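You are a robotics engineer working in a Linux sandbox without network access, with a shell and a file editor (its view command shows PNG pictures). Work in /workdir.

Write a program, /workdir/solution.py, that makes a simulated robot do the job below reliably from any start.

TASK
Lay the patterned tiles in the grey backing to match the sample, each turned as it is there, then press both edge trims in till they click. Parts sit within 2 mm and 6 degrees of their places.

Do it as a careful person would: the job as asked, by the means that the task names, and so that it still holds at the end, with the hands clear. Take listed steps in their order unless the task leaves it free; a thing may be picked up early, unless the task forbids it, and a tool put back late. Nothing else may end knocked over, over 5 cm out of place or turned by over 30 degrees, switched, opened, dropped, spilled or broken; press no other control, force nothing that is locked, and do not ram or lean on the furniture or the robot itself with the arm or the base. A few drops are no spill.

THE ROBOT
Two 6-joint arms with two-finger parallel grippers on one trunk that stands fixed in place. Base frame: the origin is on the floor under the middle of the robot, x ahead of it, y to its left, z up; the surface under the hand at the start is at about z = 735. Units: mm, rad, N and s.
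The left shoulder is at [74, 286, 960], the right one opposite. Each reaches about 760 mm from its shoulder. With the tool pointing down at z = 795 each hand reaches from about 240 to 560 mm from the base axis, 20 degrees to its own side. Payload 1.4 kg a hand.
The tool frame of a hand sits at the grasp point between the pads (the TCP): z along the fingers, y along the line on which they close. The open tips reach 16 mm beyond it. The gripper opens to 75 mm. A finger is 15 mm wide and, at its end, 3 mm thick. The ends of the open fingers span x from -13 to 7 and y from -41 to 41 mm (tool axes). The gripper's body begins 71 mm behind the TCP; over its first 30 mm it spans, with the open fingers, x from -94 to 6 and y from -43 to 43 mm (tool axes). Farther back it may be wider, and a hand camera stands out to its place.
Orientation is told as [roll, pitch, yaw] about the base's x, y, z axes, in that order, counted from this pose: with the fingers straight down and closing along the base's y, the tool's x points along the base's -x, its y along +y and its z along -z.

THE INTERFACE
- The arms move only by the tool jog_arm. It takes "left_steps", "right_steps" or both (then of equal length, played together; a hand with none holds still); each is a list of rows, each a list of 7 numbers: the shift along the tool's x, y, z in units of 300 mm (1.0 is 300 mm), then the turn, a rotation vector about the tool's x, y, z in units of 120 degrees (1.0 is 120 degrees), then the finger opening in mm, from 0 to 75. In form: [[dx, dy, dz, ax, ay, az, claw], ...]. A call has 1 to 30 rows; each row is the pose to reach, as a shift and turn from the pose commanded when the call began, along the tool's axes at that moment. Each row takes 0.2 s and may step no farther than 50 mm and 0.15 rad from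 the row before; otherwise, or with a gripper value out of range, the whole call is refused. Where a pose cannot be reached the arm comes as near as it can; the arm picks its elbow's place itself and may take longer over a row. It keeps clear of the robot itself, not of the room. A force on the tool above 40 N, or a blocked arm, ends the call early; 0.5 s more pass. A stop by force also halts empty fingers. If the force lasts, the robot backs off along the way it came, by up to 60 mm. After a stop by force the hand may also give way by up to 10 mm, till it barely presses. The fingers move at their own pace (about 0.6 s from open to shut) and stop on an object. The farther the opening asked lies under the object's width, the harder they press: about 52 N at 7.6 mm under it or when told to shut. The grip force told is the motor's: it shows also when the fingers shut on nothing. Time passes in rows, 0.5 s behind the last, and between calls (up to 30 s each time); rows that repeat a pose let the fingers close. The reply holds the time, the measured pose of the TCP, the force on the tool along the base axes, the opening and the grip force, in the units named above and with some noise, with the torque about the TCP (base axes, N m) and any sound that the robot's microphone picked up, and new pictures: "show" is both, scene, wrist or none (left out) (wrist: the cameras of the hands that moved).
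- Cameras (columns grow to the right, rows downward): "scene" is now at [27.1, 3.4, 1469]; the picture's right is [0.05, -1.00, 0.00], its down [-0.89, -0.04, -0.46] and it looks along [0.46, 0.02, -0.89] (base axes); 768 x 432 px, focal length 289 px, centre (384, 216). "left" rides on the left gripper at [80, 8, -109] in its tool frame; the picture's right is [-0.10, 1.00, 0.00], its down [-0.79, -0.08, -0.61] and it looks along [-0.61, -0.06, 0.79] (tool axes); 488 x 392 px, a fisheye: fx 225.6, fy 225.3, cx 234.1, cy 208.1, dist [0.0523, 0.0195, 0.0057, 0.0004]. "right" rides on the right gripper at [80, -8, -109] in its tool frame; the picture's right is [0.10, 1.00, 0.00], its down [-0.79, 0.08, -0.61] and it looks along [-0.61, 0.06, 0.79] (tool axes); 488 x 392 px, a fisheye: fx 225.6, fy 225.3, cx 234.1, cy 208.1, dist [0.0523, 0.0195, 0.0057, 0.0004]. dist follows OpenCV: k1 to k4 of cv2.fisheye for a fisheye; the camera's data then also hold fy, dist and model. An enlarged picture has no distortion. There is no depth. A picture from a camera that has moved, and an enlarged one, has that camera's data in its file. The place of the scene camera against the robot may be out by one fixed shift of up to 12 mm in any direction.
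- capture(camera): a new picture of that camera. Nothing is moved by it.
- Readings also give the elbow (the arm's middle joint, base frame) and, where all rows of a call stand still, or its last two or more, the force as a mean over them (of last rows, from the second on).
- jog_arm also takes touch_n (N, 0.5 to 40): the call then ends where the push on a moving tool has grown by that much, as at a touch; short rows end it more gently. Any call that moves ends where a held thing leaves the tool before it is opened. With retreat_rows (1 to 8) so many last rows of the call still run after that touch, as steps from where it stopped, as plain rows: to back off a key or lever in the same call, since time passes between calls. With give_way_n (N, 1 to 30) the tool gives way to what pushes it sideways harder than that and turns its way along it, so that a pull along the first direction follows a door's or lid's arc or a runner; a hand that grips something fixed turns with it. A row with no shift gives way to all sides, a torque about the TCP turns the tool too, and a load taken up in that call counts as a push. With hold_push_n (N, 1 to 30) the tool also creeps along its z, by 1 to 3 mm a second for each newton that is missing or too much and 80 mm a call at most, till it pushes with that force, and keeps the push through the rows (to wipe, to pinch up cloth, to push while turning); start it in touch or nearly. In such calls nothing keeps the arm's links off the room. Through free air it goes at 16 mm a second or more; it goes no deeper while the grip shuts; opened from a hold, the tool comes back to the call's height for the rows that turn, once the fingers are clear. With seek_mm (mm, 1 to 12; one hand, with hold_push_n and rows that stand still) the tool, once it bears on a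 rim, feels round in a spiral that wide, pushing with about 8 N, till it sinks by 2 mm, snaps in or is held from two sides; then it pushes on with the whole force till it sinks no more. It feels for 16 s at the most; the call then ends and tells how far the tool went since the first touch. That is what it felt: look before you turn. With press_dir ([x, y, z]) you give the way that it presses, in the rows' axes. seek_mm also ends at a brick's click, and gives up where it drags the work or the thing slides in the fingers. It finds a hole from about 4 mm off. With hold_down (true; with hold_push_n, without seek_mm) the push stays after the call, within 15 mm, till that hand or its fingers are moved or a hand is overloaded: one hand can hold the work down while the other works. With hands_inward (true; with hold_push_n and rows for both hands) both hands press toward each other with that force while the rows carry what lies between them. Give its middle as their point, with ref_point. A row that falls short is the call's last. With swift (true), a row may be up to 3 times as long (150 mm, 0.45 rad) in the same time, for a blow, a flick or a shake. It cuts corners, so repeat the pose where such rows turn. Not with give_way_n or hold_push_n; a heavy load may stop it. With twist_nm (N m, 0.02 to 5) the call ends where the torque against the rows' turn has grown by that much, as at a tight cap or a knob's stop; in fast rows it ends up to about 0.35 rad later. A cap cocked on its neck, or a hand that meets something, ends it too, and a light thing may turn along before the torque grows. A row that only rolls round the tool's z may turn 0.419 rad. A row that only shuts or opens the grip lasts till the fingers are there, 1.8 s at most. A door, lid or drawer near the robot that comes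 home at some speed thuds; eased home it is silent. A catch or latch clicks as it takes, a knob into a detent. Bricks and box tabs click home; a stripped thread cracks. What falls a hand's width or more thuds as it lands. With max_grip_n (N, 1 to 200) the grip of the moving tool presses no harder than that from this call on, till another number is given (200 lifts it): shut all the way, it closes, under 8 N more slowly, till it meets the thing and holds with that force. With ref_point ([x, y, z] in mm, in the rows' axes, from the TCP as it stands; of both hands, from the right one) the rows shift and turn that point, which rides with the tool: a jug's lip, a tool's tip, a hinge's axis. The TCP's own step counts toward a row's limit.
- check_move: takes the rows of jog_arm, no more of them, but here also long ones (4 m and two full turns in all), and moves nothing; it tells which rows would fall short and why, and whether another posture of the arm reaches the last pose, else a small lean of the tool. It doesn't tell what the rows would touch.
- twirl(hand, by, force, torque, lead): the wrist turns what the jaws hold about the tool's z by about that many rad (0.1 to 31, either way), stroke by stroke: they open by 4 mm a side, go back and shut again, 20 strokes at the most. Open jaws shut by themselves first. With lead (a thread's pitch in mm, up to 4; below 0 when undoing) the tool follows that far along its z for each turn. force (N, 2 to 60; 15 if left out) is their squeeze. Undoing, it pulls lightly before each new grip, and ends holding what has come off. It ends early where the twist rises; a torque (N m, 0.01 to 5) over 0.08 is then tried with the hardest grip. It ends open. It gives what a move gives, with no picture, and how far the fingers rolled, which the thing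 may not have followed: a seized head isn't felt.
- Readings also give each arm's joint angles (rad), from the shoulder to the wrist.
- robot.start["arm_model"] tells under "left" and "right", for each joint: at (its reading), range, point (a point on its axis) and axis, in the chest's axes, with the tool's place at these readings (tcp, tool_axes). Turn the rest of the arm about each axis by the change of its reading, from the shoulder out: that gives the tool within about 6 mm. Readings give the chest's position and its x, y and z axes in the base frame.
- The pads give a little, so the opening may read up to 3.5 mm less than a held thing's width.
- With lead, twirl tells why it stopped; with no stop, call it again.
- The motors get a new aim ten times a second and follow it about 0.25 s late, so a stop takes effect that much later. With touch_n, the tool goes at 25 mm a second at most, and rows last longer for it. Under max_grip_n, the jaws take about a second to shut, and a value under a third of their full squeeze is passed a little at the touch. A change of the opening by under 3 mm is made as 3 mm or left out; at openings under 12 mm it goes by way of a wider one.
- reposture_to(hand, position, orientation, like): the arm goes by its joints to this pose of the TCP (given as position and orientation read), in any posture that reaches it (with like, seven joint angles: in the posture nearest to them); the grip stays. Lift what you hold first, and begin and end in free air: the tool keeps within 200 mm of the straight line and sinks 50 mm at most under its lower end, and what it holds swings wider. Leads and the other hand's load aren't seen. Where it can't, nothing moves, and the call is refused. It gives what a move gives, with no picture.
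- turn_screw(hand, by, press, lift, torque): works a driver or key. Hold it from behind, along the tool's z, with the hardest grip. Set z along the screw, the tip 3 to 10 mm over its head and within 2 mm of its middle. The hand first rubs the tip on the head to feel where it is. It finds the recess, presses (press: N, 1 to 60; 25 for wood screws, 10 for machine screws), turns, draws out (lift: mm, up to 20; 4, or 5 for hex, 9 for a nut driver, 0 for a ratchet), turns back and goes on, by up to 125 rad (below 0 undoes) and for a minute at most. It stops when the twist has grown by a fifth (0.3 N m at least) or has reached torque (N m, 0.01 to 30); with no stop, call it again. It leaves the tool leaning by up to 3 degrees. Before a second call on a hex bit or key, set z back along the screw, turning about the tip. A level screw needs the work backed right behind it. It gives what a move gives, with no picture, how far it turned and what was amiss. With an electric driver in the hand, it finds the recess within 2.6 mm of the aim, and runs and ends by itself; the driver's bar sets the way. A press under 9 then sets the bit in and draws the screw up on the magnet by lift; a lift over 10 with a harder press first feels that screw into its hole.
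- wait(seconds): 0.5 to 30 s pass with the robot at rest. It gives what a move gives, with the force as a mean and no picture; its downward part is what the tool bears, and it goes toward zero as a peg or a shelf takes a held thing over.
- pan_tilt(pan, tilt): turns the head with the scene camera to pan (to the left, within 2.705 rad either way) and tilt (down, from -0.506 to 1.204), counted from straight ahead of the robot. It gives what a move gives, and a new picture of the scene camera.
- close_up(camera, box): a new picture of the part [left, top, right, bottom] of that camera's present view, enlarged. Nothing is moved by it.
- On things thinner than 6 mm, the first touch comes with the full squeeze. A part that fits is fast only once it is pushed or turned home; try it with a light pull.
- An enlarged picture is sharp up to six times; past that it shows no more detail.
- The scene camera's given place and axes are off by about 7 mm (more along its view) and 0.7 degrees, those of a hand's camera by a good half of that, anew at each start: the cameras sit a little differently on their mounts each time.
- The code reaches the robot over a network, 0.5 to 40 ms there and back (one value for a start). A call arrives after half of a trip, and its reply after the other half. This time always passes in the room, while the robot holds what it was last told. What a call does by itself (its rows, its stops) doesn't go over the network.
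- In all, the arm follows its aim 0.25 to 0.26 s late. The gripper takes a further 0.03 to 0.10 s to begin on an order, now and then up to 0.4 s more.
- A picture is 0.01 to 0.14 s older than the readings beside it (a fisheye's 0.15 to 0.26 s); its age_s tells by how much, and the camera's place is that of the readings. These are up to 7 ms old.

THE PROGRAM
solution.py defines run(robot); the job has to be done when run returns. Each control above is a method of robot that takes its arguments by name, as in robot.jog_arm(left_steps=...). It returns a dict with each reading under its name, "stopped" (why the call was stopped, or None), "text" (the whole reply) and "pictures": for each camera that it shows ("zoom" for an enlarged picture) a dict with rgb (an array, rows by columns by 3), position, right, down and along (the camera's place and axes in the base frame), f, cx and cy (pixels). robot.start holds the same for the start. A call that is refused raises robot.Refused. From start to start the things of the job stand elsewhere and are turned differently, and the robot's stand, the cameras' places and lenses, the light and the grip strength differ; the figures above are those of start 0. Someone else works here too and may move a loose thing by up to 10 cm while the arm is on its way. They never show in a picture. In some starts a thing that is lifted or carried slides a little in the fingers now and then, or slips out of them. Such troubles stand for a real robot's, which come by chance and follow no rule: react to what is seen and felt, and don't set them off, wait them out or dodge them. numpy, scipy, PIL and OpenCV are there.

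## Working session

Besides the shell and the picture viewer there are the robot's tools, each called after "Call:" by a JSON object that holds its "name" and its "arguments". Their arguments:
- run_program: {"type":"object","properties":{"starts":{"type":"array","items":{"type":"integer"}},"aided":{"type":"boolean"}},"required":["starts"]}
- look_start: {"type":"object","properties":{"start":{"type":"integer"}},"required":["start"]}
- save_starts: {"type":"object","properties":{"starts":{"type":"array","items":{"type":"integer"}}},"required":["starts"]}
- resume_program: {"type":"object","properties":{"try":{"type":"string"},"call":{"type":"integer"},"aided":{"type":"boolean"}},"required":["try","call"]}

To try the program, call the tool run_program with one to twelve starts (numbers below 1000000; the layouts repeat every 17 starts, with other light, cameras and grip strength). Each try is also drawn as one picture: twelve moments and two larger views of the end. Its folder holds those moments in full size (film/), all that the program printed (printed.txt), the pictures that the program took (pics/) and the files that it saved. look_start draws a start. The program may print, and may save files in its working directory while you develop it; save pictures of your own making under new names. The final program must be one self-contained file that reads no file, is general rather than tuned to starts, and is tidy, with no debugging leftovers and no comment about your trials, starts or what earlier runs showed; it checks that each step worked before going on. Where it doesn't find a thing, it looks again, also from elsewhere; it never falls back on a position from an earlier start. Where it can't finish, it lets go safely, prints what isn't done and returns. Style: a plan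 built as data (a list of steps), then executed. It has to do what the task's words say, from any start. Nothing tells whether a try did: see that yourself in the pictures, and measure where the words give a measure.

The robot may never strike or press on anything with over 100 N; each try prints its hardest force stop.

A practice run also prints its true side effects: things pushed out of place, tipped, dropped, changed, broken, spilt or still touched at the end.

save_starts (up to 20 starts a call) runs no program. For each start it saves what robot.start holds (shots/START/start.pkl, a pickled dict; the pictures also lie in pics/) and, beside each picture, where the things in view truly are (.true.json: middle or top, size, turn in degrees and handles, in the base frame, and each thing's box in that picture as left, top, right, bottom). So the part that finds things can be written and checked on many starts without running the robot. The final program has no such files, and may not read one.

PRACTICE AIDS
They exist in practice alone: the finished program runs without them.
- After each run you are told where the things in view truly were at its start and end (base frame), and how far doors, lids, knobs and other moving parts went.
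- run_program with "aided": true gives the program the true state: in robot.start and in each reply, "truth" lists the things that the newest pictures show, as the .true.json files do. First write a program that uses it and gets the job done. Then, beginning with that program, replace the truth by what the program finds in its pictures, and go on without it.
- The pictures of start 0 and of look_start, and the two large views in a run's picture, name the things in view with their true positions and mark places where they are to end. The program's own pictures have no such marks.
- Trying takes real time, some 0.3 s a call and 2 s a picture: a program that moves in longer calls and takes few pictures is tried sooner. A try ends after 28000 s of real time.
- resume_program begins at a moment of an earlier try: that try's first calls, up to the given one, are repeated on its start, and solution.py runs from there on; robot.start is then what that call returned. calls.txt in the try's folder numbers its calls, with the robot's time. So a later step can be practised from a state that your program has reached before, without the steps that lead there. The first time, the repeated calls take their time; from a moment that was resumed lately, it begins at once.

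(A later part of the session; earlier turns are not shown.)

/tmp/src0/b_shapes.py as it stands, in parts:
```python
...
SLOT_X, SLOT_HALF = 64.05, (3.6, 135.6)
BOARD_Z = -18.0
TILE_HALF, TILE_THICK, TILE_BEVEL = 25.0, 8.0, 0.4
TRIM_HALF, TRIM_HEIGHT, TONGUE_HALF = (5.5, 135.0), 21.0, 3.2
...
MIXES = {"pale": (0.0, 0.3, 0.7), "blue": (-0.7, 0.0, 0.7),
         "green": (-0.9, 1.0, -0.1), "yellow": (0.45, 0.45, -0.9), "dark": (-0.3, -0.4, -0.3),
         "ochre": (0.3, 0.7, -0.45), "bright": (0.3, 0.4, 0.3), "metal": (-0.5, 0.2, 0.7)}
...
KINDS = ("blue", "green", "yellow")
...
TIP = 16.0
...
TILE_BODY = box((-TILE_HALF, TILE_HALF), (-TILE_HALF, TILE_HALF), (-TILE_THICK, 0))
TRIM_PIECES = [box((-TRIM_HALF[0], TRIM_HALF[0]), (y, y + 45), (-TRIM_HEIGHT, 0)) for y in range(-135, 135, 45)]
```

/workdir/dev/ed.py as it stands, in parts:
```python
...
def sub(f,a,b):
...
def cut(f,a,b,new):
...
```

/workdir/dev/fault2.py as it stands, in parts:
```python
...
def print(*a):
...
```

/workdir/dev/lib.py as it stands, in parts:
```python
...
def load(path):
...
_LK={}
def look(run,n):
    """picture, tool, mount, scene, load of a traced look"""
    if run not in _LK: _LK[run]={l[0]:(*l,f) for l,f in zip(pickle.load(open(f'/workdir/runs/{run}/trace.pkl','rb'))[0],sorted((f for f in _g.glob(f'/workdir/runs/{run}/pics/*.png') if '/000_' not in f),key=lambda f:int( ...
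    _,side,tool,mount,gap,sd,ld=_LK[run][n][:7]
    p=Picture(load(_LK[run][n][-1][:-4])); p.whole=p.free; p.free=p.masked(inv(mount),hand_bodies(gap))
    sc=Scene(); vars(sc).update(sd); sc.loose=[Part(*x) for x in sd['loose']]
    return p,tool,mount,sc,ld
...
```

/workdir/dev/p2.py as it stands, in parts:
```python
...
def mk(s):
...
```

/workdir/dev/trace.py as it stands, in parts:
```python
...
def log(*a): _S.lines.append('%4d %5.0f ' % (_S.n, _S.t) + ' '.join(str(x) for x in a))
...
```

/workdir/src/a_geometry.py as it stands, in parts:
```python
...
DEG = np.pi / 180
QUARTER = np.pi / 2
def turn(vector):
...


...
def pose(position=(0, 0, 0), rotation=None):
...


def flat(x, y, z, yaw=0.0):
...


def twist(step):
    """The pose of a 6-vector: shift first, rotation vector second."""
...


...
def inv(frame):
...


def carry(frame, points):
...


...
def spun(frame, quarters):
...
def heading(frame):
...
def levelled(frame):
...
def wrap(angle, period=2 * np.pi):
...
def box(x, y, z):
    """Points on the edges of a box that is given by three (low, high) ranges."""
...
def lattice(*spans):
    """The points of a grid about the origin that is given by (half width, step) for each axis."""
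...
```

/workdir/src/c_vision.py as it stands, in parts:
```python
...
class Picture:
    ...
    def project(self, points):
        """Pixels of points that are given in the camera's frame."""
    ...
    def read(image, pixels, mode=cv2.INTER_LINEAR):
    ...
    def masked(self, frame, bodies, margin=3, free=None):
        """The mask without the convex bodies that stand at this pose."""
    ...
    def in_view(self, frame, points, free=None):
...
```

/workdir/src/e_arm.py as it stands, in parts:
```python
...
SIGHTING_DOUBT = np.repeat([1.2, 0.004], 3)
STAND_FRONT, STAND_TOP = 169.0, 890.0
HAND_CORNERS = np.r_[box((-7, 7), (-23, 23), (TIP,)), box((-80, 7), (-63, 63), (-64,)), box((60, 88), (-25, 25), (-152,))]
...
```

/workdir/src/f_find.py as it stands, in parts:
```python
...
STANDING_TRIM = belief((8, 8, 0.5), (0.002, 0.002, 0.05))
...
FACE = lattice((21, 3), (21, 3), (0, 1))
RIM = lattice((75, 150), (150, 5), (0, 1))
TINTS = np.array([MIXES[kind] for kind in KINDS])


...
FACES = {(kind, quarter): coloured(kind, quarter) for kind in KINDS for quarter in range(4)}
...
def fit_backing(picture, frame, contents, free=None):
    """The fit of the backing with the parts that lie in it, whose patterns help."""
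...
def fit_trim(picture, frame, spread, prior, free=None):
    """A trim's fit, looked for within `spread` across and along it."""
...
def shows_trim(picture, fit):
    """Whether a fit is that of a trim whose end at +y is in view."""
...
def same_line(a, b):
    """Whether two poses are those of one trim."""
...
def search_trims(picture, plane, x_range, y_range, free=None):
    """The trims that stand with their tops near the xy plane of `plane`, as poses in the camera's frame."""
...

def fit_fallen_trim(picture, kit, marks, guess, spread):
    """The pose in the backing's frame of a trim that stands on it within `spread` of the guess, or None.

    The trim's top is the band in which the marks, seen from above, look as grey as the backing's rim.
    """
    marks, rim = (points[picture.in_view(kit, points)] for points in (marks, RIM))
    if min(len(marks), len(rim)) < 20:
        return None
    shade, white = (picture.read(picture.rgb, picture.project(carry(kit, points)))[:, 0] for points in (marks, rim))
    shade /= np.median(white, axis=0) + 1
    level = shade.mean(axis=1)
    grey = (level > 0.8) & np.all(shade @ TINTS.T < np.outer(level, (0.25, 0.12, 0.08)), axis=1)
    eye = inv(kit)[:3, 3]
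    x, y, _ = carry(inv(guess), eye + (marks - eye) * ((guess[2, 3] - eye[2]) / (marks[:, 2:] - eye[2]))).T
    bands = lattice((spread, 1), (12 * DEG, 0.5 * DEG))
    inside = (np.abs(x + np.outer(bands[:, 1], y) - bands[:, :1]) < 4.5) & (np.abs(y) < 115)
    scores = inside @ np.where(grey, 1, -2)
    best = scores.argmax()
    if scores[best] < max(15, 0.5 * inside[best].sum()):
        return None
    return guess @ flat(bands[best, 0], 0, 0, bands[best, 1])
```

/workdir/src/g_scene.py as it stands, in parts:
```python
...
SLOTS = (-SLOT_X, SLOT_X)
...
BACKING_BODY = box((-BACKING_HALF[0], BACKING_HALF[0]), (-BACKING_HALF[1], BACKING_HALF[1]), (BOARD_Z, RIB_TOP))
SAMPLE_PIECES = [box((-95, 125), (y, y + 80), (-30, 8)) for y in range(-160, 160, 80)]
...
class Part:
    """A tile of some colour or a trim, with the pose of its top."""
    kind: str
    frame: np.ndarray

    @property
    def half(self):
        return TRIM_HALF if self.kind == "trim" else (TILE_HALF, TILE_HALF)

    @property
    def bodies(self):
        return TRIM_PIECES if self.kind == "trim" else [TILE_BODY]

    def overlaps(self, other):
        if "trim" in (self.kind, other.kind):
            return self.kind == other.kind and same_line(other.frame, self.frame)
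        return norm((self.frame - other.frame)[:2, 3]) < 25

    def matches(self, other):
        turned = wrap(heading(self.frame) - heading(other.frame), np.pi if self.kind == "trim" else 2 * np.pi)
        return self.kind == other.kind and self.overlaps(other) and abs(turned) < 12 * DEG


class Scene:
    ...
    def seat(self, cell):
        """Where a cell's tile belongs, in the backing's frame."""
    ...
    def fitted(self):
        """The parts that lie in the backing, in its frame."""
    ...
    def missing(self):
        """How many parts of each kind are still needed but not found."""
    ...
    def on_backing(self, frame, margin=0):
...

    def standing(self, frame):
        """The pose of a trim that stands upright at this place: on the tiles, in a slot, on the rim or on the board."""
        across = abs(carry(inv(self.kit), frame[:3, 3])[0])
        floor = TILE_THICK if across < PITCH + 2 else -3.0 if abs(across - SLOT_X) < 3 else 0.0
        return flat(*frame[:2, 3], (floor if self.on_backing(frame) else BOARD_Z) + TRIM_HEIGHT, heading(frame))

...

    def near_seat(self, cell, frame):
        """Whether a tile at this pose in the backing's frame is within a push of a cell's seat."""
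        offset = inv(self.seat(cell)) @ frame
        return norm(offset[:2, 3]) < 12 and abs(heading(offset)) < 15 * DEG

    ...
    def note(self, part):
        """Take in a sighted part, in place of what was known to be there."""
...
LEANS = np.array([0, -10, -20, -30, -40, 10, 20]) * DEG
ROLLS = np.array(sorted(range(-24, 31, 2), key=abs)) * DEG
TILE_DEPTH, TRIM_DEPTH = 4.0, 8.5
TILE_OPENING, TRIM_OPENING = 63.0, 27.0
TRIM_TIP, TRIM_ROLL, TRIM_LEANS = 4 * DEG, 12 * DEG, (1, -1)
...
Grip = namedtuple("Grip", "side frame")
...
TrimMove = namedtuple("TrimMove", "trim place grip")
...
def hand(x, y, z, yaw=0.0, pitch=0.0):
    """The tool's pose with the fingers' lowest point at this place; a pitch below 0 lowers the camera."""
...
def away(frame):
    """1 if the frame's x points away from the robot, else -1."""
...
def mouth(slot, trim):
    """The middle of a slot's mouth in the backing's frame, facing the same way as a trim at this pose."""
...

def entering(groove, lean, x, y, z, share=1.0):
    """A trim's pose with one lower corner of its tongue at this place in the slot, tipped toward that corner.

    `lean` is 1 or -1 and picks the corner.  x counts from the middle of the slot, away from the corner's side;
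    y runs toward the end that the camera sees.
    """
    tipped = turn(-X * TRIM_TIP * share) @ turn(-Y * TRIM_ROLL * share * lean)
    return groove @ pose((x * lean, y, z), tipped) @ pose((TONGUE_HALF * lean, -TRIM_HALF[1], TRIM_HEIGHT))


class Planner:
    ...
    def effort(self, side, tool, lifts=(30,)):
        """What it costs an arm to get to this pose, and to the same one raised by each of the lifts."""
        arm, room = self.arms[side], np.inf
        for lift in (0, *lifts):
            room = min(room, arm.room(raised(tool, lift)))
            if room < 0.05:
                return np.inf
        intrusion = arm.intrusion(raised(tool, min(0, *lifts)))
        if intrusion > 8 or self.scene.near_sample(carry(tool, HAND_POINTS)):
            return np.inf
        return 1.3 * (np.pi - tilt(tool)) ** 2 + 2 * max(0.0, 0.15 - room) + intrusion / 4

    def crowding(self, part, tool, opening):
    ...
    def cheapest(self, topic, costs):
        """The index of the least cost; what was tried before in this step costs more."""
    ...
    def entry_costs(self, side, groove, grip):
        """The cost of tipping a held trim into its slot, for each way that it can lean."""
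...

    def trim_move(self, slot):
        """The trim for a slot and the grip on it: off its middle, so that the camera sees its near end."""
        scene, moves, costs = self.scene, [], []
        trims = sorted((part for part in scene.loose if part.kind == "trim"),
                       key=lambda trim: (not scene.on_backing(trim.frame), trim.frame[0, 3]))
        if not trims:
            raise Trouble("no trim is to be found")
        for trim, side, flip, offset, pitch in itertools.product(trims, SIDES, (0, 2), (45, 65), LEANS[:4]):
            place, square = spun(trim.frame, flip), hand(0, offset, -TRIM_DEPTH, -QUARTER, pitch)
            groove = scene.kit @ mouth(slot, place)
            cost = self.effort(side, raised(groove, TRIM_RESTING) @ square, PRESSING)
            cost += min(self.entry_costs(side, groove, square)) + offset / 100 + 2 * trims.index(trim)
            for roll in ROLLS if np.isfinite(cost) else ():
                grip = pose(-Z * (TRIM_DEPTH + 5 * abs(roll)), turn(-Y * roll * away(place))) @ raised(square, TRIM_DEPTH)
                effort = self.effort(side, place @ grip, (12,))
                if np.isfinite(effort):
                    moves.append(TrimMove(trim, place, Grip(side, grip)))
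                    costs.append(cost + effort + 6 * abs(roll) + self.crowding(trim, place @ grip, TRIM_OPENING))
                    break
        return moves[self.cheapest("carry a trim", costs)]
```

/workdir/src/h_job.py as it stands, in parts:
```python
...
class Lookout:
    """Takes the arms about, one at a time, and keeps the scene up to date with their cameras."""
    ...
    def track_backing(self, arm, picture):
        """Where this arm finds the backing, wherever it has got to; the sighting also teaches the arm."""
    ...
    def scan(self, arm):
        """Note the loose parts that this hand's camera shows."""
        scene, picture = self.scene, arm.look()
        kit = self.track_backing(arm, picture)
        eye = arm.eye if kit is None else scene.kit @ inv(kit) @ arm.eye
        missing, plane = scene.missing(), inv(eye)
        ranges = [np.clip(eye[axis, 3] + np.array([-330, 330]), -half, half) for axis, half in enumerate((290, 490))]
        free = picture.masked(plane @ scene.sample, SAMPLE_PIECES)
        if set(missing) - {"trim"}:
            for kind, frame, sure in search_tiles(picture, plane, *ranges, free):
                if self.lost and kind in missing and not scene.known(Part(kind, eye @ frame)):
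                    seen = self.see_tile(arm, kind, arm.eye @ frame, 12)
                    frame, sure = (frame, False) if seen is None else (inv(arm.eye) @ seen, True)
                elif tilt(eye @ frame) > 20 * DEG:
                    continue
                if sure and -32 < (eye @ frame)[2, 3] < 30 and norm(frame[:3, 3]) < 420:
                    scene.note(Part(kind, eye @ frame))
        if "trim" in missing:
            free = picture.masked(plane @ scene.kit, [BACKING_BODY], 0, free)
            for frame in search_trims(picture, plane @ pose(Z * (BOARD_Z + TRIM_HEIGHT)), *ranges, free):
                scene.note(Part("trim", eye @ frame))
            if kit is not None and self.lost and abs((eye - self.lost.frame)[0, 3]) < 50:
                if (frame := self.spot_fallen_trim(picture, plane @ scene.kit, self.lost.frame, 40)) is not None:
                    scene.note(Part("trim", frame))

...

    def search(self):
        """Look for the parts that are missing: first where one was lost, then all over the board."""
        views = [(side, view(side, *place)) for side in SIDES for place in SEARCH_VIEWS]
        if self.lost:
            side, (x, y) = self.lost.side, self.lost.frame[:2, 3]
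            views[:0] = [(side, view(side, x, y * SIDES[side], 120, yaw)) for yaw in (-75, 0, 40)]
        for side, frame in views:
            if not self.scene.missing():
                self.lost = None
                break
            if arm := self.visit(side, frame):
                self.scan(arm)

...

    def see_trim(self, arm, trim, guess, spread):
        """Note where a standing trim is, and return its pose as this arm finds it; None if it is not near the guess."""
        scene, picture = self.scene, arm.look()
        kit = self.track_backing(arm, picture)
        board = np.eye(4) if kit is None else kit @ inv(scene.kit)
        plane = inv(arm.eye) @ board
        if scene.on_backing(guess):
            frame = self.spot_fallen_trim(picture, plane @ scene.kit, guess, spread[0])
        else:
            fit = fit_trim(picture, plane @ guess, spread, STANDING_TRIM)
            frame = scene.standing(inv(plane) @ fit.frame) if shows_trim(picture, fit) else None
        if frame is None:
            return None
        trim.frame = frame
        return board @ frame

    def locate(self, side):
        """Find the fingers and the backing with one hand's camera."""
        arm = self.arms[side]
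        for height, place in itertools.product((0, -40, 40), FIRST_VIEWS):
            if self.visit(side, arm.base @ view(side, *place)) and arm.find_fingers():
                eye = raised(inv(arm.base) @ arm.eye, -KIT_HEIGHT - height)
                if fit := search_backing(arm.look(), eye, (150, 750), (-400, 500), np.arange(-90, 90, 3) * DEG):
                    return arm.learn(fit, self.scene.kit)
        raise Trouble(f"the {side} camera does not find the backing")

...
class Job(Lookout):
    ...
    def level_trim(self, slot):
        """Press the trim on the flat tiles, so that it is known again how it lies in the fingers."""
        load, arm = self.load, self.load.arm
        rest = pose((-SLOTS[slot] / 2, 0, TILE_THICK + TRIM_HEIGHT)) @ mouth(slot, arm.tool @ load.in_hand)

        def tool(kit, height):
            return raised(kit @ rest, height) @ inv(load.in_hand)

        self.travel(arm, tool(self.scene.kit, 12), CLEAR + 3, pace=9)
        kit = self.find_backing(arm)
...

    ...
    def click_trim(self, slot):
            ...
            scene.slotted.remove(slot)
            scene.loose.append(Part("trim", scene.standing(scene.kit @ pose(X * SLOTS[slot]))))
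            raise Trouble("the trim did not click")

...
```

View /tmp/m.png

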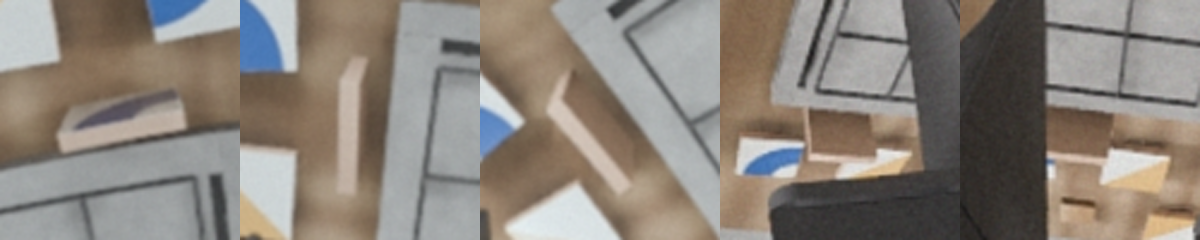

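```bash
cd /workdir; cat > /tmp/e6.py <<'EOF'
exec(open('dev/ed.py').read())
sub('e_arm.py','STAND_FRONT, STAND_TOP = 169.0, 890.0','STAND_FRONT, STAND_TOP = 173.0, 890.0')
sub('g_scene.py','if intrusion > 8 or','if intrusion > 12 or')
sub('g_scene.py','TILE_OPENING, TRIM_OPENING = 63.0, 27.0','TILE_OPENING, TRIM_OPENING = 63.0, 25.0')
sub('g_scene.py','ROLLS = np.array(sorted(range(-24, 31, 2), key=abs)) * DEG','ROLLS = np.arange(-24, 31, 2) * DEG')
sub('g_scene.py','''def entering(groove''','''def beside(slot, trim):
    """A trim's pose in the backing's frame when it stands on the tiles next to a slot, facing as it does at `trim`."""
    return pose((-np.sign(SLOTS[slot]) * 19, 0, TILE_THICK + TRIM_HEIGHT)) @ mouth(slot, trim)


def entering(groove''')
cut('g_scene.py','''            cost += min(self.entry_costs(side, groove, square))''','''        return moves[self.cheapest("carry a trim"''','''            cost += self.effort(side, scene.kit @ beside(slot, place) @ square, (12,))
            cost += min(self.entry_costs(side, groove, square)) + offset / 100 + 2 * trims.index(trim)
            if np.isfinite(cost):
                effort, grip = self.rolled(side, place, square)
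                moves.append(TrimMove(trim, place, Grip(side, grip)))
                costs.append(cost + effort + self.crowding(trim, place @ grip, TRIM_OPENING))
''')
sub('g_scene.py','''    def trim_move(self, slot):''','''    def rolled(self, side, place, square):
        """The cost of a grip on a trim, and that grip, rolled about the trim as far as the arm's reach asks for."""
        tips = pose(Z * carry(square, Z * TIP)[2])
        grips = [pose(-Z * 5 * abs(roll)) @ tips @ pose(rotation=turn(-Y * roll * away(place))) @ inv(tips) @ square
                 for roll in ROLLS]
        costs = [self.effort(side, place @ grip, (12,)) + 6 * abs(roll) for roll, grip in zip(ROLLS, grips)]
        return min(costs), grips[np.argmin(costs)]

    def trim_move(self, slot):''')
sub('h_job.py','''        rest = pose((-SLOTS[slot] / 2, 0, TILE_THICK + TRIM_HEIGHT)) @ mouth(slot, arm.tool @ load.in_hand)
''','''        rest = beside(slot, arm.tool @ load.in_hand)
''')
EOF
python /tmp/e6.py; cat dev/p2.py; python dev/p2.py 2>&1 | cut -c1-220 | tail -30
```

```text
exec(open('/workdir/dev/lib.py').read())
W=[('blue',3),('yellow',1),('green',1),('yellow',2),('blue',2),('yellow',3),('blue',1),('green',3),('blue',0),('yellow',0)]
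class R: pass
def mk(s):
    r=R(); r.start=pickle.load(open(f'shots/{s}/start.pkl','rb')); j=Job(r)
    TT=truth(s); b=np.array([t for t in TT if 'backing' in t['name']][0]['centre'])*[1,1,0]+[0,0,765]
    for a in j.arms.values(): a.base=pose(-b)
    T0=truth(11); sc=j.scene; sc.wanted=W; sc.sample=EASEL
    sc.loose=[Part(t['name'].split()[0],flat(*(np.array(t['centre'])-[365,25,761]),(t['yaw']+90*('blue' in t['name']))*DEG)) for t in T0 if 'patterned' in t['name']]
    tr=[Part('trim',flat(*(np.array(t['centre'])-b)[:2],3,wrap((t['yaw']+90)*DEG,np.pi))) for t in TT if 'trim' in t['name']]
    if len(tr)<2: tr=[Part('trim',flat(x,0,3)) for x in(130,175)]
    sc.loose+=tr
    return j,b
def ang(g): 
    return '%s%d'%(g.side[0],round((np.pi-tilt(g.frame))/DEG))
if __name__=='__main__':
  for s in(0,1,2,3,4,5,6,7,8,9,10):
    j,b=mk(s); sc=j.scene; o=[]; t0=time.time()
    for cell in(0,5,1,6,2,7,3,8,4,9):
        j.planner.tried.clear()
        while cell not in sc.laid:
            m=j.planner.tile_move(cell); sc.loose.remove(m.tile)
            if m.spot is None: sc.laid.add(m.cell)
            else: sc.loose.append(Part(m.tile.kind,m.spot))
            o.append('%d:%s%s'%(m.cell,ang(m.grip),'' if m.spot is None else '>%s'%m.spot[:2,3]))
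    t1=time.time()
    for slot in(0,1):
        j.planner.tried.clear()
        m=j.planner.trim_move(slot); sc.loose.remove(m.trim); sc.slotted.add(slot)
        g=j.planner.touch('p',flat(SLOTS[slot],0,15.5),TOUCH_GRIPS,PRESSING,m.grip.side)
        o.append('| %s'%np.round(j.planner.entry_costs(m.grip.side,mouth(slot,m.place),hand(0,45,-8.5,-QUARTER,-10*DEG)),2)+' x%.0f %s h%.0f lean%s off%.0f press %s'%(m.trim.frame[0,3],m.grip.side[0],heading(m.place)/DEG,((m.place@m.grip.frame)[:2,2]/-DEG).round(),carry(m.grip.frame,(0,0,16))[1],ang(g)))
    o.append('push:'+' '.join(''.join(ang(j.planner.touch(str((c,q)),spun(flat(*CELLS[c],9),q)@pose(-X*30),PUSH_GRIPS,TOUCHING,'left')) for q in range(4)) for c in (0,4,5,9)))
    if 0: pass
    print(s,b[:2],'%.1f %.1f'%(t1-t0,time.time()-t1),' '.join(o))
    o=[]
    for name,L,base in(('F',FIRST_VIEWS,1),('Sa',SAMPLE_VIEWS,0),('Su',SURVEY_VIEWS,0),('Se',SEARCH_VIEWS,0),('C',CHECK_VIEWS,0)):
      for side in SIDES:
        a=j.arms[side]; q=[]
        for v in L:
            T=view(side,*v); T=a.base@T if base else T; T2=a.within_reach(T)
            q.append('X' if a.room(T2)<0 else 'S' if sc.near_sample(carry(T2,HAND_POINTS)) else '%.0f'%norm((T2-T)[:3,3]))
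        o.append(name+side[0]+':'+','.join(q))
    print('     ',' '.join(o))
0 [415.  25.] 3.4 1.0 0:r0 5:r0 1:r0 6:r0 2:r0 7:l10 3:l0 8:l0 4:l0 9:l0 | [0.13 0.13] x-145 l h16 lean[-0. -0.] off44 press l0 | [ inf 0.13] x176 r h178 lean[-10. -19.] off59 press r20 push:l10r0r0l10 l0l0l0l0 r0r0r0r0 
      Fl:0,0,0,0 Fr:0,0,0,0 Sal:0,0,0,0 Sar:0,0,0,0 Sul:0,0,0,0,24 Sur:0,0,0,0,40 Sel:0,0,0,0,100,40,0,0,0,0,112,72 Ser:0,0,8,0,124,44,0,0,8,0,132,72 Cl:0,0,0 Cr:24,0,0
1 [365.  75.] 4.2 1.1 0:r0 5:r0 1:r0 6:r0 2:r0 7:l0 3:l0 8:l0 4:l0 9:l0 | [0.13 0.13] x-142 l h-4 lean[10. -1.] off44 press l0 | [ inf 0.13] x189 r h169 lean[ -2. -10.] off38 press l0 push:l0l0l0l0 l0l0l0l0 l0l10l10l0 l0
      Fl:0,0,0,0 Fr:0,0,0,0 Sal:0,0,0,0 Sar:0,0,0,0 Sul:0,0,0,0,0 Sur:0,0,0,0,20 Sel:0,0,0,0,32,0,0,0,0,0,48,24 Ser:0,0,4,0,108,4,0,0,0,0,112,28 Cl:0,0,0 Cr:16,0,0
2 [415. 125.] 4.1 1.1 0:r0 5:r10 1:r10 6:l10 2:r30 7:l0 3:l0 8:l0 4:l0 9:l0 | [0.13 0.13] x-163 l h-1 lean[-0. -0.] off44 press l0 | [0.13 0.13] x133 l h-4 lean[-3. 10.] off38 press l0 push:l0l0l0l0 l0l0l0l0 l0l10l10l0 l
      Fl:0,0,0,0 Fr:0,0,0,0 Sal:0,0,0,0 Sar:0,0,0,0 Sul:0,0,0,0,0 Sur:32,0,0,0,92 Sel:0,0,0,0,60,44,0,0,0,0,84,84 Ser:0,0,76,0,180,68,0,0,72,0,180,88 Cl:0,0,0 Cr:88,48,32
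3 [465. 125.] 7.1 0.7 0:r10 5:r20 1:r20 6:l20 2:r30>[-130.   70.] 2:l0 7:l0 3:l0 8:l0 4:l0 9:l20 | [0.13 0.13] x130 l h0 lean[-10.  10.] off38 press l0 | [0.13  inf] x194 l h1 lean[-23.  10.] off58 press l0 push:l0l10l10
      Fl:0,0,0,0 Fr:0,0,0,0 Sal:0,0,0,0 Sar:0,0,0,0 Sul:0,0,0,0,48 Sur:68,28,0,16,132 Sel:0,0,0,0,108,92,0,0,0,0,132,132 Ser:20,0,112,0,X,116,8,0,108,0,X,136 Cl:0,0,0 Cr:124,84,68
4 [415.  25.] 7.2 1.0 0:r0 5:r0 1:r0 6:r0 2:r0 7:l10 3:l0 8:l0 4:l0 9:l0 | [0.13 0.13] x130 l h0 lean[-2. 20.] off39 press l0 | [ inf 0.13] x193 r h178 lean[-10. -10.] off58 press r20 push:l10r0r0l10 l0l0l0l0 r0r0r0r0 l0
      Fl:0,0,0,0 Fr:0,0,0,0 Sal:0,0,0,0 Sar:0,0,0,0 Sul:0,0,0,0,24 Sur:0,0,0,0,40 Sel:0,0,0,0,100,40,0,0,0,0,112,72 Ser:0,0,8,0,124,44,0,0,8,0,132,72 Cl:0,0,0 Cr:24,0,0
5 [465.  25.] 6.9 0.8 0:r0 5:r0 1:r0 6:r20 2:l0 7:r30 3:l0 8:l10 4:l0 9:l20 | [0.13 0.13] x130 l h0 lean[-16.  10.] off58 press l0 | [0.13  inf] x175 l h0 lean[-20.  20.] off59 press l10 push:r0r0r0r0 l0l0l0l0 r0r10r0r10
      Fl:0,0,0,0 Fr:0,0,0,0 Sal:0,0,0,0 Sar:0,0,0,0 Sul:0,0,0,0,68 Sur:8,0,0,0,88 Sel:0,0,20,0,144,88,0,0,28,0,160,120 Ser:0,0,48,0,168,92,0,0,52,0,176,120 Cl:40,0,0 Cr:64,20,8
6 [465. 125.] 7.3 0.8 0:r10 5:r20 1:r20 6:l20 2:r30>[-130.   70.] 2:l0 7:l0 3:l0 8:l0 4:l0 9:l20 | [0.13 0.13] x130 l h0 lean[-10.  10.] off38 press l0 | [0.13  inf] x175 l h0 lean[-19.  10.] off38 press l0 push:l0l10l10
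      Fl:0,0,0,0 Fr:0,0,0,0 Sal:0,0,0,0 Sar:0,0,0,0 Sul:0,0,0,0,48 Sur:72,28,0,16,132 Sel:0,0,0,0,108,92,0,0,0,0,132,132 Ser:20,0,112,0,X,116,8,0,108,0,X,136 Cl:0,0,0 Cr:124,84,68
7 [415. -25.] 7.4 1.0 0:r0 5:r0 1:r0 6:r0 2:l0 7:r10 3:l0 8:l0 4:l0 9:l0 | [0.13 0.13] x130 r h180 lean[ -2. -20.] off39 press r0 | [ inf 0.13] x175 r h180 lean[-14. -10.] off58 press r20 push:r0r0r0r0 l0l0l0l0 r0r0r0r0 
      Fl:0,0,0,0 Fr:0,0,0,0 Sal:0,0,0,0 Sar:0,0,0,0 Sul:0,0,0,0,40 Sur:0,0,0,0,24 Sel:0,0,8,0,124,44,0,0,8,0,132,72 Ser:0,0,0,0,100,40,0,0,0,0,112,72 Cl:24,0,0 Cr:0,0,0
8 [365.  25.] 7.7 1.2 0:r0 5:r0 1:r0 6:r0 2:r0 7:l0 3:l0 8:l0 4:l0 9:l0 | [0.13 0.13] x130 l h0 lean[-0. 10.] off38 press l0 | [0.13 0.13] x175 l h0 lean[-4. 10.] off58 press l0 push:l0l10l10l0 l0l0l0l0 l10r0r0l10 l0l0l0
      Fl:0,0,0,0 Fr:0,0,0,0 Sal:0,0,0,0 Sar:0,0,0,0 Sul:0,0,0,0,0 Sur:0,0,0,0,0 Sel:0,0,0,0,56,0,0,0,0,0,64,20 Ser:0,0,0,0,80,0,0,0,0,0,88,24 Cl:0,0,0 Cr:0,0,0
9 [365. 125.] 7.4 1.1 0:r0 5:r0 1:r0 6:l0 2:r20 7:l0 3:l0 8:l0 4:l0 9:l0 | [0.13 0.13] x130 l h0 lean[-0. -0.] off44 press l0 | [0.13 0.13] x175 l h0 lean[-0. -0.] off44 press l0 push:l0l0l0l0 l0l0l0l0 l0l0l0l0 l0l0l0l0
      Fl:0,0,0,0 Fr:0,0,0,0 Sal:0,0,0,0 Sar:0,0,0,0 Sul:0,0,0,0,0 Sur:0,0,0,0,52 Sel:0,0,0,0,12,0,0,0,0,0,36,36 Ser:0,0,44,0,140,20,0,0,32,0,140,40 Cl:0,0,0 Cr:52,12,0
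10 [315. 125.] 7.4 1.3 0:r0 5:r0 1:r0 6:l0 2:r10 7:l10 3:l0 8:l0 4:l0 9:l0 | [0.79 0.13] x130 l h0 lean[-0. -0.] off44 press l0 | [0.13 0.13] x175 l h0 lean[-0. -0.] off44 press l0 push:l0l0l0l0 l0l0l0l0 l0l0l0l0 l0l0l0l
      Fl:0,0,0,0 Fr:0,0,0,0 Sal:0,0,0,0 Sar:0,0,0,0 Sul:0,0,0,0,0 Sur:0,0,0,0,12 Sel:0,0,0,0,0,0,0,0,0,0,0,0 Ser:0,0,16,0,104,0,0,0,0,0,100,0 Cl:0,0,0 Cr:20,0,0
```

```bash
cd /workdir; cat > /tmp/t5.py <<'EOF'
exec(open('dev/p2.py').read().split("if __name__")[0])
for s in (10,8,9,7,2,5,6):
    j,b=mk(s); P=j.planner; out=[]
    for giver,gp in (('left',0),('left',-20),('right',-10)):
      taker='left' if giver=='right' else 'right'
      for side in (1,-1):
        best=[]
        for (x,y,yaw),roll,tp in itertools.product(lattice((150,25),(150,50),(30,30)),(35,45,55),(0,-20,20)):
            if x>50: continue
            M=spun(flat(x,y,65,yaw*DEG),0 if giver=='left' else 2)@pose(rotation=turn(-Y*side*roll*DEG))
            G=M@hand(0,68,-7,-QUARTER,gp*DEG)
            c=P.effort(giver,G,(20,))
            if not np.isfinite(c): continue
            T=spun(M@pose((side*10.5,0,-5.5),turn(Y*side*QUARTER)),2)@hand(0,70,-5,-QUARTER,tp*DEG)
            c+=P.effort(taker,T,(20,))+P.effort(taker,T@pose(-Z*45),(30,))/10
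            if np.isfinite(c): best.append((c+np.hypot(x,y/2)/200,x,y,yaw,roll,tp))
        best.sort(); out.append('%s%d%+d n%d %s'%(giver[0],gp,side,len(best),np.round(best[0][1:]).astype(int).tolist() if best else None))
    print(s,b[:2],' | '.join(out).replace(', ',','))
EOF
time python /tmp/t5.py
```

```text
10 [315. 125.] l0+1 n72 [0,0,-30,45,-20] | l0-1 n142 [0,0,30,45,0] | l-20+1 n56 [0,0,-30,45,-20] | l-20-1 n231 [0,0,30,45,0] | r-10+1 n121 [0,0,-30,55,0] | r-10-1 n64 [0,0,30,45,-20]
8 [365.  25.] l0+1 n103 [0,0,-30,45,-20] | l0-1 n139 [0,0,30,35,0] | l-20+1 n91 [0,0,-30,45,-20] | l-20-1 n341 [0,0,30,45,0] | r-10+1 n219 [0,0,-30,45,0] | r-10-1 n99 [0,0,30,45,-20]
9 [365. 125.] l0+1 n81 [0,0,-30,45,-20] | l0-1 n148 [0,0,30,35,0] | l-20+1 n66 [0,0,-30,45,-20] | l-20-1 n305 [0,0,30,45,0] | r-10+1 n142 [0,-50,-30,45,0] | r-10-1 n72 [0,0,30,55,-20]
7 [415. -25.] l0+1 n101 [0,0,-30,55,-20] | l0-1 n116 [-50,50,30,35,0] | l-20+1 n97 [0,0,-30,55,-20] | l-20-1 n348 [0,0,30,45,0] | r-10+1 n246 [0,0,-30,35,0] | r-10-1 n102 [0,0,30,55,-20]
2 [415. 125.] l0+1 n81 [-25,-50,-30,45,-20] | l0-1 n148 [-50,0,30,35,0] | l-20+1 n65 [-25,0,-30,55,-20] | l-20-1 n338 [-25,0,30,45,0] | r-10+1 n142 [-50,-50,-30,45,0] | r-10-1 n72 [0,-50,30,55,-20]
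5 [465.  25.] l0+1 n59 [-50,0,-30,55,-20] | l0-1 n84 [-100,0,30,35,0] | l-20+1 n53 [-50,0,-30,55,-20] | l-20-1 n313 [0,0,30,35,0] | r-10+1 n162 [-50,0,-30,35,0] | r-10-1 n55 [-50,0,30,55,-20]
6 [465. 125.] l0+1 n49 [-50,-50,-30,55,-20] | l0-1 n96 [-100,0,30,35,0] | l-20+1 n42 [-50,-50,-30,55,-20] | l-20-1 n278 [0,0,30,35,0] | r-10+1 n105 [-50,-100,-30,35,0] | r-10-1 n34 [-50,-50,30,55,-20]
real	0m56.323s
user	0m56.418s
sys	0m0.052s
```

```bash
cd /workdir; cp -r src /tmp/src_before_handover; cat > /tmp/e7.py <<'EOF'
exec(open('dev/ed.py').read())
# shapes
cut('b_shapes.py','TRIM_PIECES = [box(',None,'''

def trim_pieces(half_width, height):
    return [box((-half_width, half_width), (y, y + 45), (-height, 0)) for y in range(-135, 135, 45)]
''')
sub('b_shapes.py','BOARD_Z = -18.0\n','BOARD_X, BOARD_Z = (-175.0, 375.0), -18.0\n')
# band fit
cut('f_find.py','def fit_fallen_trim(',None,'''def best_span(places, votes, reach, halves):
    """The sum of the votes in the best span, how many they are, and its middle, which is within `reach` of 0."""
    order = np.argsort(places)
    totals = np.r_[0, np.cumsum(votes[order])]
    middles, halves = (values.ravel() for values in np.meshgrid(np.arange(-reach, reach + 0.1, 0.5), halves))
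    low, high = (np.searchsorted(places[order], middles + sign * halves) for sign in (-1, 1))
    best = np.argmax(totals[high] - totals[low] - halves / 10 - np.abs(middles) / 100)
    return totals[high[best]] - totals[low[best]], high[best] - low[best], middles[best]


def fit_fallen_trim(picture, kit, marks, guess, spread):
    """The pose in the backing's frame of a trim that is within `spread` of the guess, or None.

    Whichever face is up, the trim is the band in which the marks, seen from above, look as grey as the backing's rim.
    """
    marks, rim = (points[picture.in_view(kit, points)] for points in (marks, RIM))
    if min(len(marks), len(rim)) < 10:
        return None
    shade, white = (picture.read(picture.rgb, picture.project(carry(kit, points)))[:, 0] for points in (marks, rim))
    shade /= np.median(white, axis=0) + 1
    level = shade.mean(axis=1)
    grey = (level > np.where(marks[:, 2] < 0, 0.4, 0.8)) & np.all(shade @ TINTS.T < np.outer(level, GREY_TINTS), axis=1)
    eye = inv(kit)[:3, 3]
    x, y, _ = carry(inv(guess), eye + (marks - eye) * ((guess[2, 3] - eye[2]) / (marks[:, 2:] - eye[2]))).T
    votes, near = np.where(grey, 1, -2), np.abs(y) < 115
    score, count, across, slant = max((*best_span((x + slant * y)[near], votes[near], spread[0], np.arange(4.5, 12)), slant)
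                                      for slant in np.arange(-15, 15.1, 0.5) * DEG)
    if score < max(15, 0.5 * count):
        return None
    inside = np.abs(x + slant * y - across) < 3.5
    along = best_span(y[inside], votes[inside], spread[1], [TRIM_HALF[1]])[2]
    return guess @ flat(across, 0, 0, slant) @ pose(Y * along)
''')
sub('f_find.py','TINTS = np.array([MIXES[kind] for kind in KINDS])\n','TINTS, GREY_TINTS = np.array([MIXES[kind] for kind in KINDS]), (0.25, 0.12, 0.08)\n')
# scene
cut('g_scene.py','    """A tile of some colour or a trim, with the pose of its top."""','    def overlaps','''    """A tile of some colour or a trim, with the pose of its upper face.

    A trim that has fallen is taken to be lying on its side, till the fingers tell otherwise.
    """
    kind: str
    frame: np.ndarray
    lying: bool = False

    @property
    def half(self):
        return (trim_section(self.lying)[0], TRIM_HALF[1]) if self.kind == "trim" else (TILE_HALF, TILE_HALF)

    @property
    def bodies(self):
        return trim_pieces(*trim_section(self.lying)) if self.kind == "trim" else [TILE_BODY]

''')
sub('b_shapes.py','def trim_pieces(','''def trim_section(lying):
    """A trim's half width and its height."""
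    return (TRIM_HEIGHT / 2, 2 * TRIM_HALF[0]) if lying else (TRIM_HALF[0], TRIM_HEIGHT)


def trim_pieces(''')
cut('g_scene.py','    def standing(self, frame):','    def near_seat','''    def resting(self, frame, lying=False):
        """A trim's pose if it rests at this place: on or beside the tiles, in a slot, on the rim or on the board."""
        across = abs(carry(inv(self.kit), frame[:3, 3])[0])
        floor = TILE_THICK if across < (75 if lying else 56) else -3.0 if abs(across - SLOT_X) < 3 else 0.0
        return flat(*frame[:2, 3], (floor if self.on_backing(frame) else BOARD_Z) + trim_section(lying)[1], heading(frame))

    def marks(self):
        """Points in the backing's frame that do not look grey: on the patterns and in empty slots."""
        points = [carry(self.seat(cell), FACE[FACES[self.wanted[cell][0], 0] > 0]) for cell in self.laid]
        points += [lattice((1.5, 3), (132, 3), (0, 1)) + X * x for slot, x in enumerate(SLOTS) if slot not in self.slotted]
        return np.concatenate(points)

''')
cut('h_job.py','''        if "trim" in missing:
            free = picture.masked(plane @ scene.kit''','    def search(self):','''        if "trim" in missing and self.lost:
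            if (frame := self.spot_trim(picture, plane, Part("trim", self.lost.frame, True), (60, 100))) is not None:
                scene.note(Part("trim", frame, True))
        elif "trim" in scene.missing():
            free = picture.masked(plane @ scene.kit, [BACKING_BODY], 0, free)
            for frame in search_trims(picture, plane @ pose(Z * (BOARD_Z + TRIM_HEIGHT)), *ranges, free):
                scene.note(Part("trim", eye @ frame))

    def spot_trim(self, picture, plane, trim, spread):
        """Where a trim is that has fallen or is on the backing; `plane` is the scene's pose in the camera's frame."""
        scene, kit = self.scene, plane @ self.scene.kit
        guess = inv(scene.kit) @ scene.resting(trim.frame, trim.lying)
        board = carry(flat(*guess[:2, 3], BOARD_Z, heading(guess)), lattice((spread[0] + 45, 1), (240, 4), (0, 1)))
        free = picture.masked(plane @ scene.sample, SAMPLE_PIECES, 3, picture.masked(kit, [BACKING_BODY], 2))
        for other in set(scene.loose) - {trim}:
            free = picture.masked(plane @ other.frame, other.bodies, 2, free)
        board = board[picture.in_view(kit, board, free) & (board[:, 0] > BOARD_X[0] + 3)]
        frame = fit_fallen_trim(picture, kit, np.r_[scene.marks(), board], guess, spread)
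        return None if frame is None else scene.resting(scene.kit @ frame, trim.lying)

''')
sub('h_job.py','''        elif "trim" in scene.missing():''','''        if "trim" in scene.missing():''')
sub('b_shapes.py','BOARD_X, BOARD_Z = (-175.0, 375.0), -18.0','BOARD_FRONT, BOARD_Z = -175.0, -18.0')
sub('h_job.py','BOARD_X[0] + 3','BOARD_FRONT + 3')
cut('h_job.py','    def see_trim(self, arm, trim, guess, spread):','    def locate','''    def see_trim(self, arm, trim, spread):
        """Note where a trim is, and return its pose as this arm finds it; None if it is not within `spread`."""
        scene, picture = self.scene, arm.look()
        kit = self.track_backing(arm, picture)
        board = np.eye(4) if kit is None else kit @ inv(scene.kit)
        plane = inv(arm.eye) @ board
        if trim.lying or scene.on_backing(trim.frame):
            frame = self.spot_trim(picture, plane, trim, spread)
        else:
            fit = fit_trim(picture, plane @ trim.frame, spread, STANDING_TRIM)
            frame = scene.resting(inv(plane) @ fit.frame) if shows_trim(picture, fit) else None
        if frame is None:
            return None
        trim.frame = frame
        return board @ frame

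''')
sub('h_job.py','scene.standing(scene.kit @ pose(X * SLOTS[slot]))','scene.resting(scene.kit @ pose(X * SLOTS[slot]))')
EOF
python /tmp/e7.py; sed -i 's/sc.loose=\[Part(\*x) for x in sd/sc.loose=[Part(*x) for x in sd/' dev/lib.py; cat > /tmp/t6.py <<'EOF'
exec(open('dev/lib.py').read())
import re
B={'018_start33':(315,125),'018_start34':(415,25),'018_start39':(465,25),'018_start41':(415,-25),'018_start42':(365,25),'018_start43':(365,125),'018_start52':(365,75),'018_start53':(415,125),'020_start67':(315,125),'020_start68':(415,25),'020_start69':(365,75),'020_start73':(465,25),'020_start75':(415,-25),'020_start66':(315,125)}
ims=[]
for run,b in B.items():
    L=open(f'runs/{run}/log.txt').read().split('\n')
    try: look(run,-1)
    except KeyError: pass
    for i,l in enumerate(L):
        if 'FAULT trim' not in l: continue
        n=int(l.split()[0]); v=np.array(re.findall(r'-?\d+\.\d*',l.split('FAULT')[1]),float); lost=twist(v*U)
        tr=[x for x in L[i:i+14] if 'TRUTH alu' in x][:1]; t=np.array(re.findall(r'-?\d+\.?\d*',tr[0].split('trim')[1]),float) if tr else None
        out=[]
        for k in [k for k in _LK[run] if n<k<n+16][:3]:
            p,tool,mount,sc,ld=look(run,k); eye=tool@mount
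            if eye[2,3]<200: continue
            sc.loose=[x for x in sc.loose if not same_line(x.frame,levelled(lost))] 
            fit=fit_backing(p,inv(eye)@sc.kit,sc.fitted()); plane=fit.frame@inv(sc.kit)
            j=Lookout.__new__(Lookout); j.scene=sc; t0=time.time()
            f=j.spot_trim(p,plane,Part('trim',lost,True),(60,100))
            out.append('%d e%.0f '%(k,eye[0,3]-lost[0,3])+('None' if f is None else '%.0f,%.0f,h%.0f'%(f[0,3],f[1,3],wrap(heading(f),np.pi)/DEG)))
        print(run[:3],run[-2:],None if t is None else (t[:2]-b).astype(int).tolist()+[int(t[3]+90),int(t[4])],' | '.join(out))
print(time.time()-t0)
EOF
python /tmp/t6.py
```

```text
018 33 None 513 e-11 43,-1,h0
018 33 [152, -1, 0, 64] 582 e-10 151,0,h-0 | 584 e-83 151,-1,h-0 | 586 e-73 151,-1,h-0
018 34 [-105, -12, 6, 0] 619 e-10 -105,-12,h6
018 34 [104, -26, 0, 90] 685 e-110 102,-26,h-0 | 687 e-180 103,-26,h-0 | 689 e-149 102,-26,h-0
018 39 None 547 e-70 38,3,h-1 | 549 e-139 None | 551 e-106 37,3,h1
018 39 [102, 1, 0, 90] 625 e-110 101,1,h-0 | 627 e-181 105,1,h-0 | 629 e-149 103,-0,h-1
018 41 None 370 e-18 None | 372 e-82 None | 374 e-68 None
018 41 [101, 0, 0, 90] 452 e-98 100,0,h-0 | 454 e-169 102,0,h-0 | 456 e-134 100,-0,h0
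018 42 None 443 e-19 8,0,h0
018 42 [152, 0, 0, 64] 507 e-79 151,1,h0 | 509 e-146 151,1,h1 | 511 e-109 151,0,h0
018 43 None 505 e-15 46,0,h-0
018 43 [106, -2, 0, 180] 578 e-30 105,-2,h-0
018 52 [-118, -74, -3, 0] 622 e-13 -118,-73,h-3
018 52 [153, -107, 175, 60] 701 e-77 152,-107,h-4 | 703 e-150 151,-107,h-4 | 705 e-118 152,-106,h-4
018 53 [-100, -45, 0, 0] 603 e-15 -99,-44,h-0 | 605 e-81 -98,-44,h0 | 607 e-70 -98,-45,h-0
018 53 None 681 e-32 88,-3,h-1
020 67 [156, 1, 0, 180] 477 e-16 157,2,h-0
020 68 None 620 e-13 -144,-28,h16
020 68 [158, -57, 0, 117] 683 e-135 158,-56,h-1 | 685 e-211 158,-57,h-0 | 687 e-182 158,-58,h-0
020 69 [180, -178, 169, 0] 570 e-82 181,-175,h-11 | 572 e-167 183,-176,h-11
020 69 [-132, -112, -4, 90] 675 e-7 -132,-112,h-4 | 677 e-80 -132,-111,h-4 | 679 e-69 -132,-113,h-4
020 73 [113, 2, 0, 104] 488 e-138 112,1,h1 | 490 e-217 111,1,h-0 | 492 e-187 111,2,h1
020 75 [124, -3, 0, 0] 540 e-97 128,-3,h0 | 542 e-178 130,4,h0 | 544 e-144 129,-1,h0
020 66 None 497 e-16 131,-3,h0
020 66 None 565 e-29 176,2,h0 | 567 e-108 178,2,h0
0.0372159481048584
```

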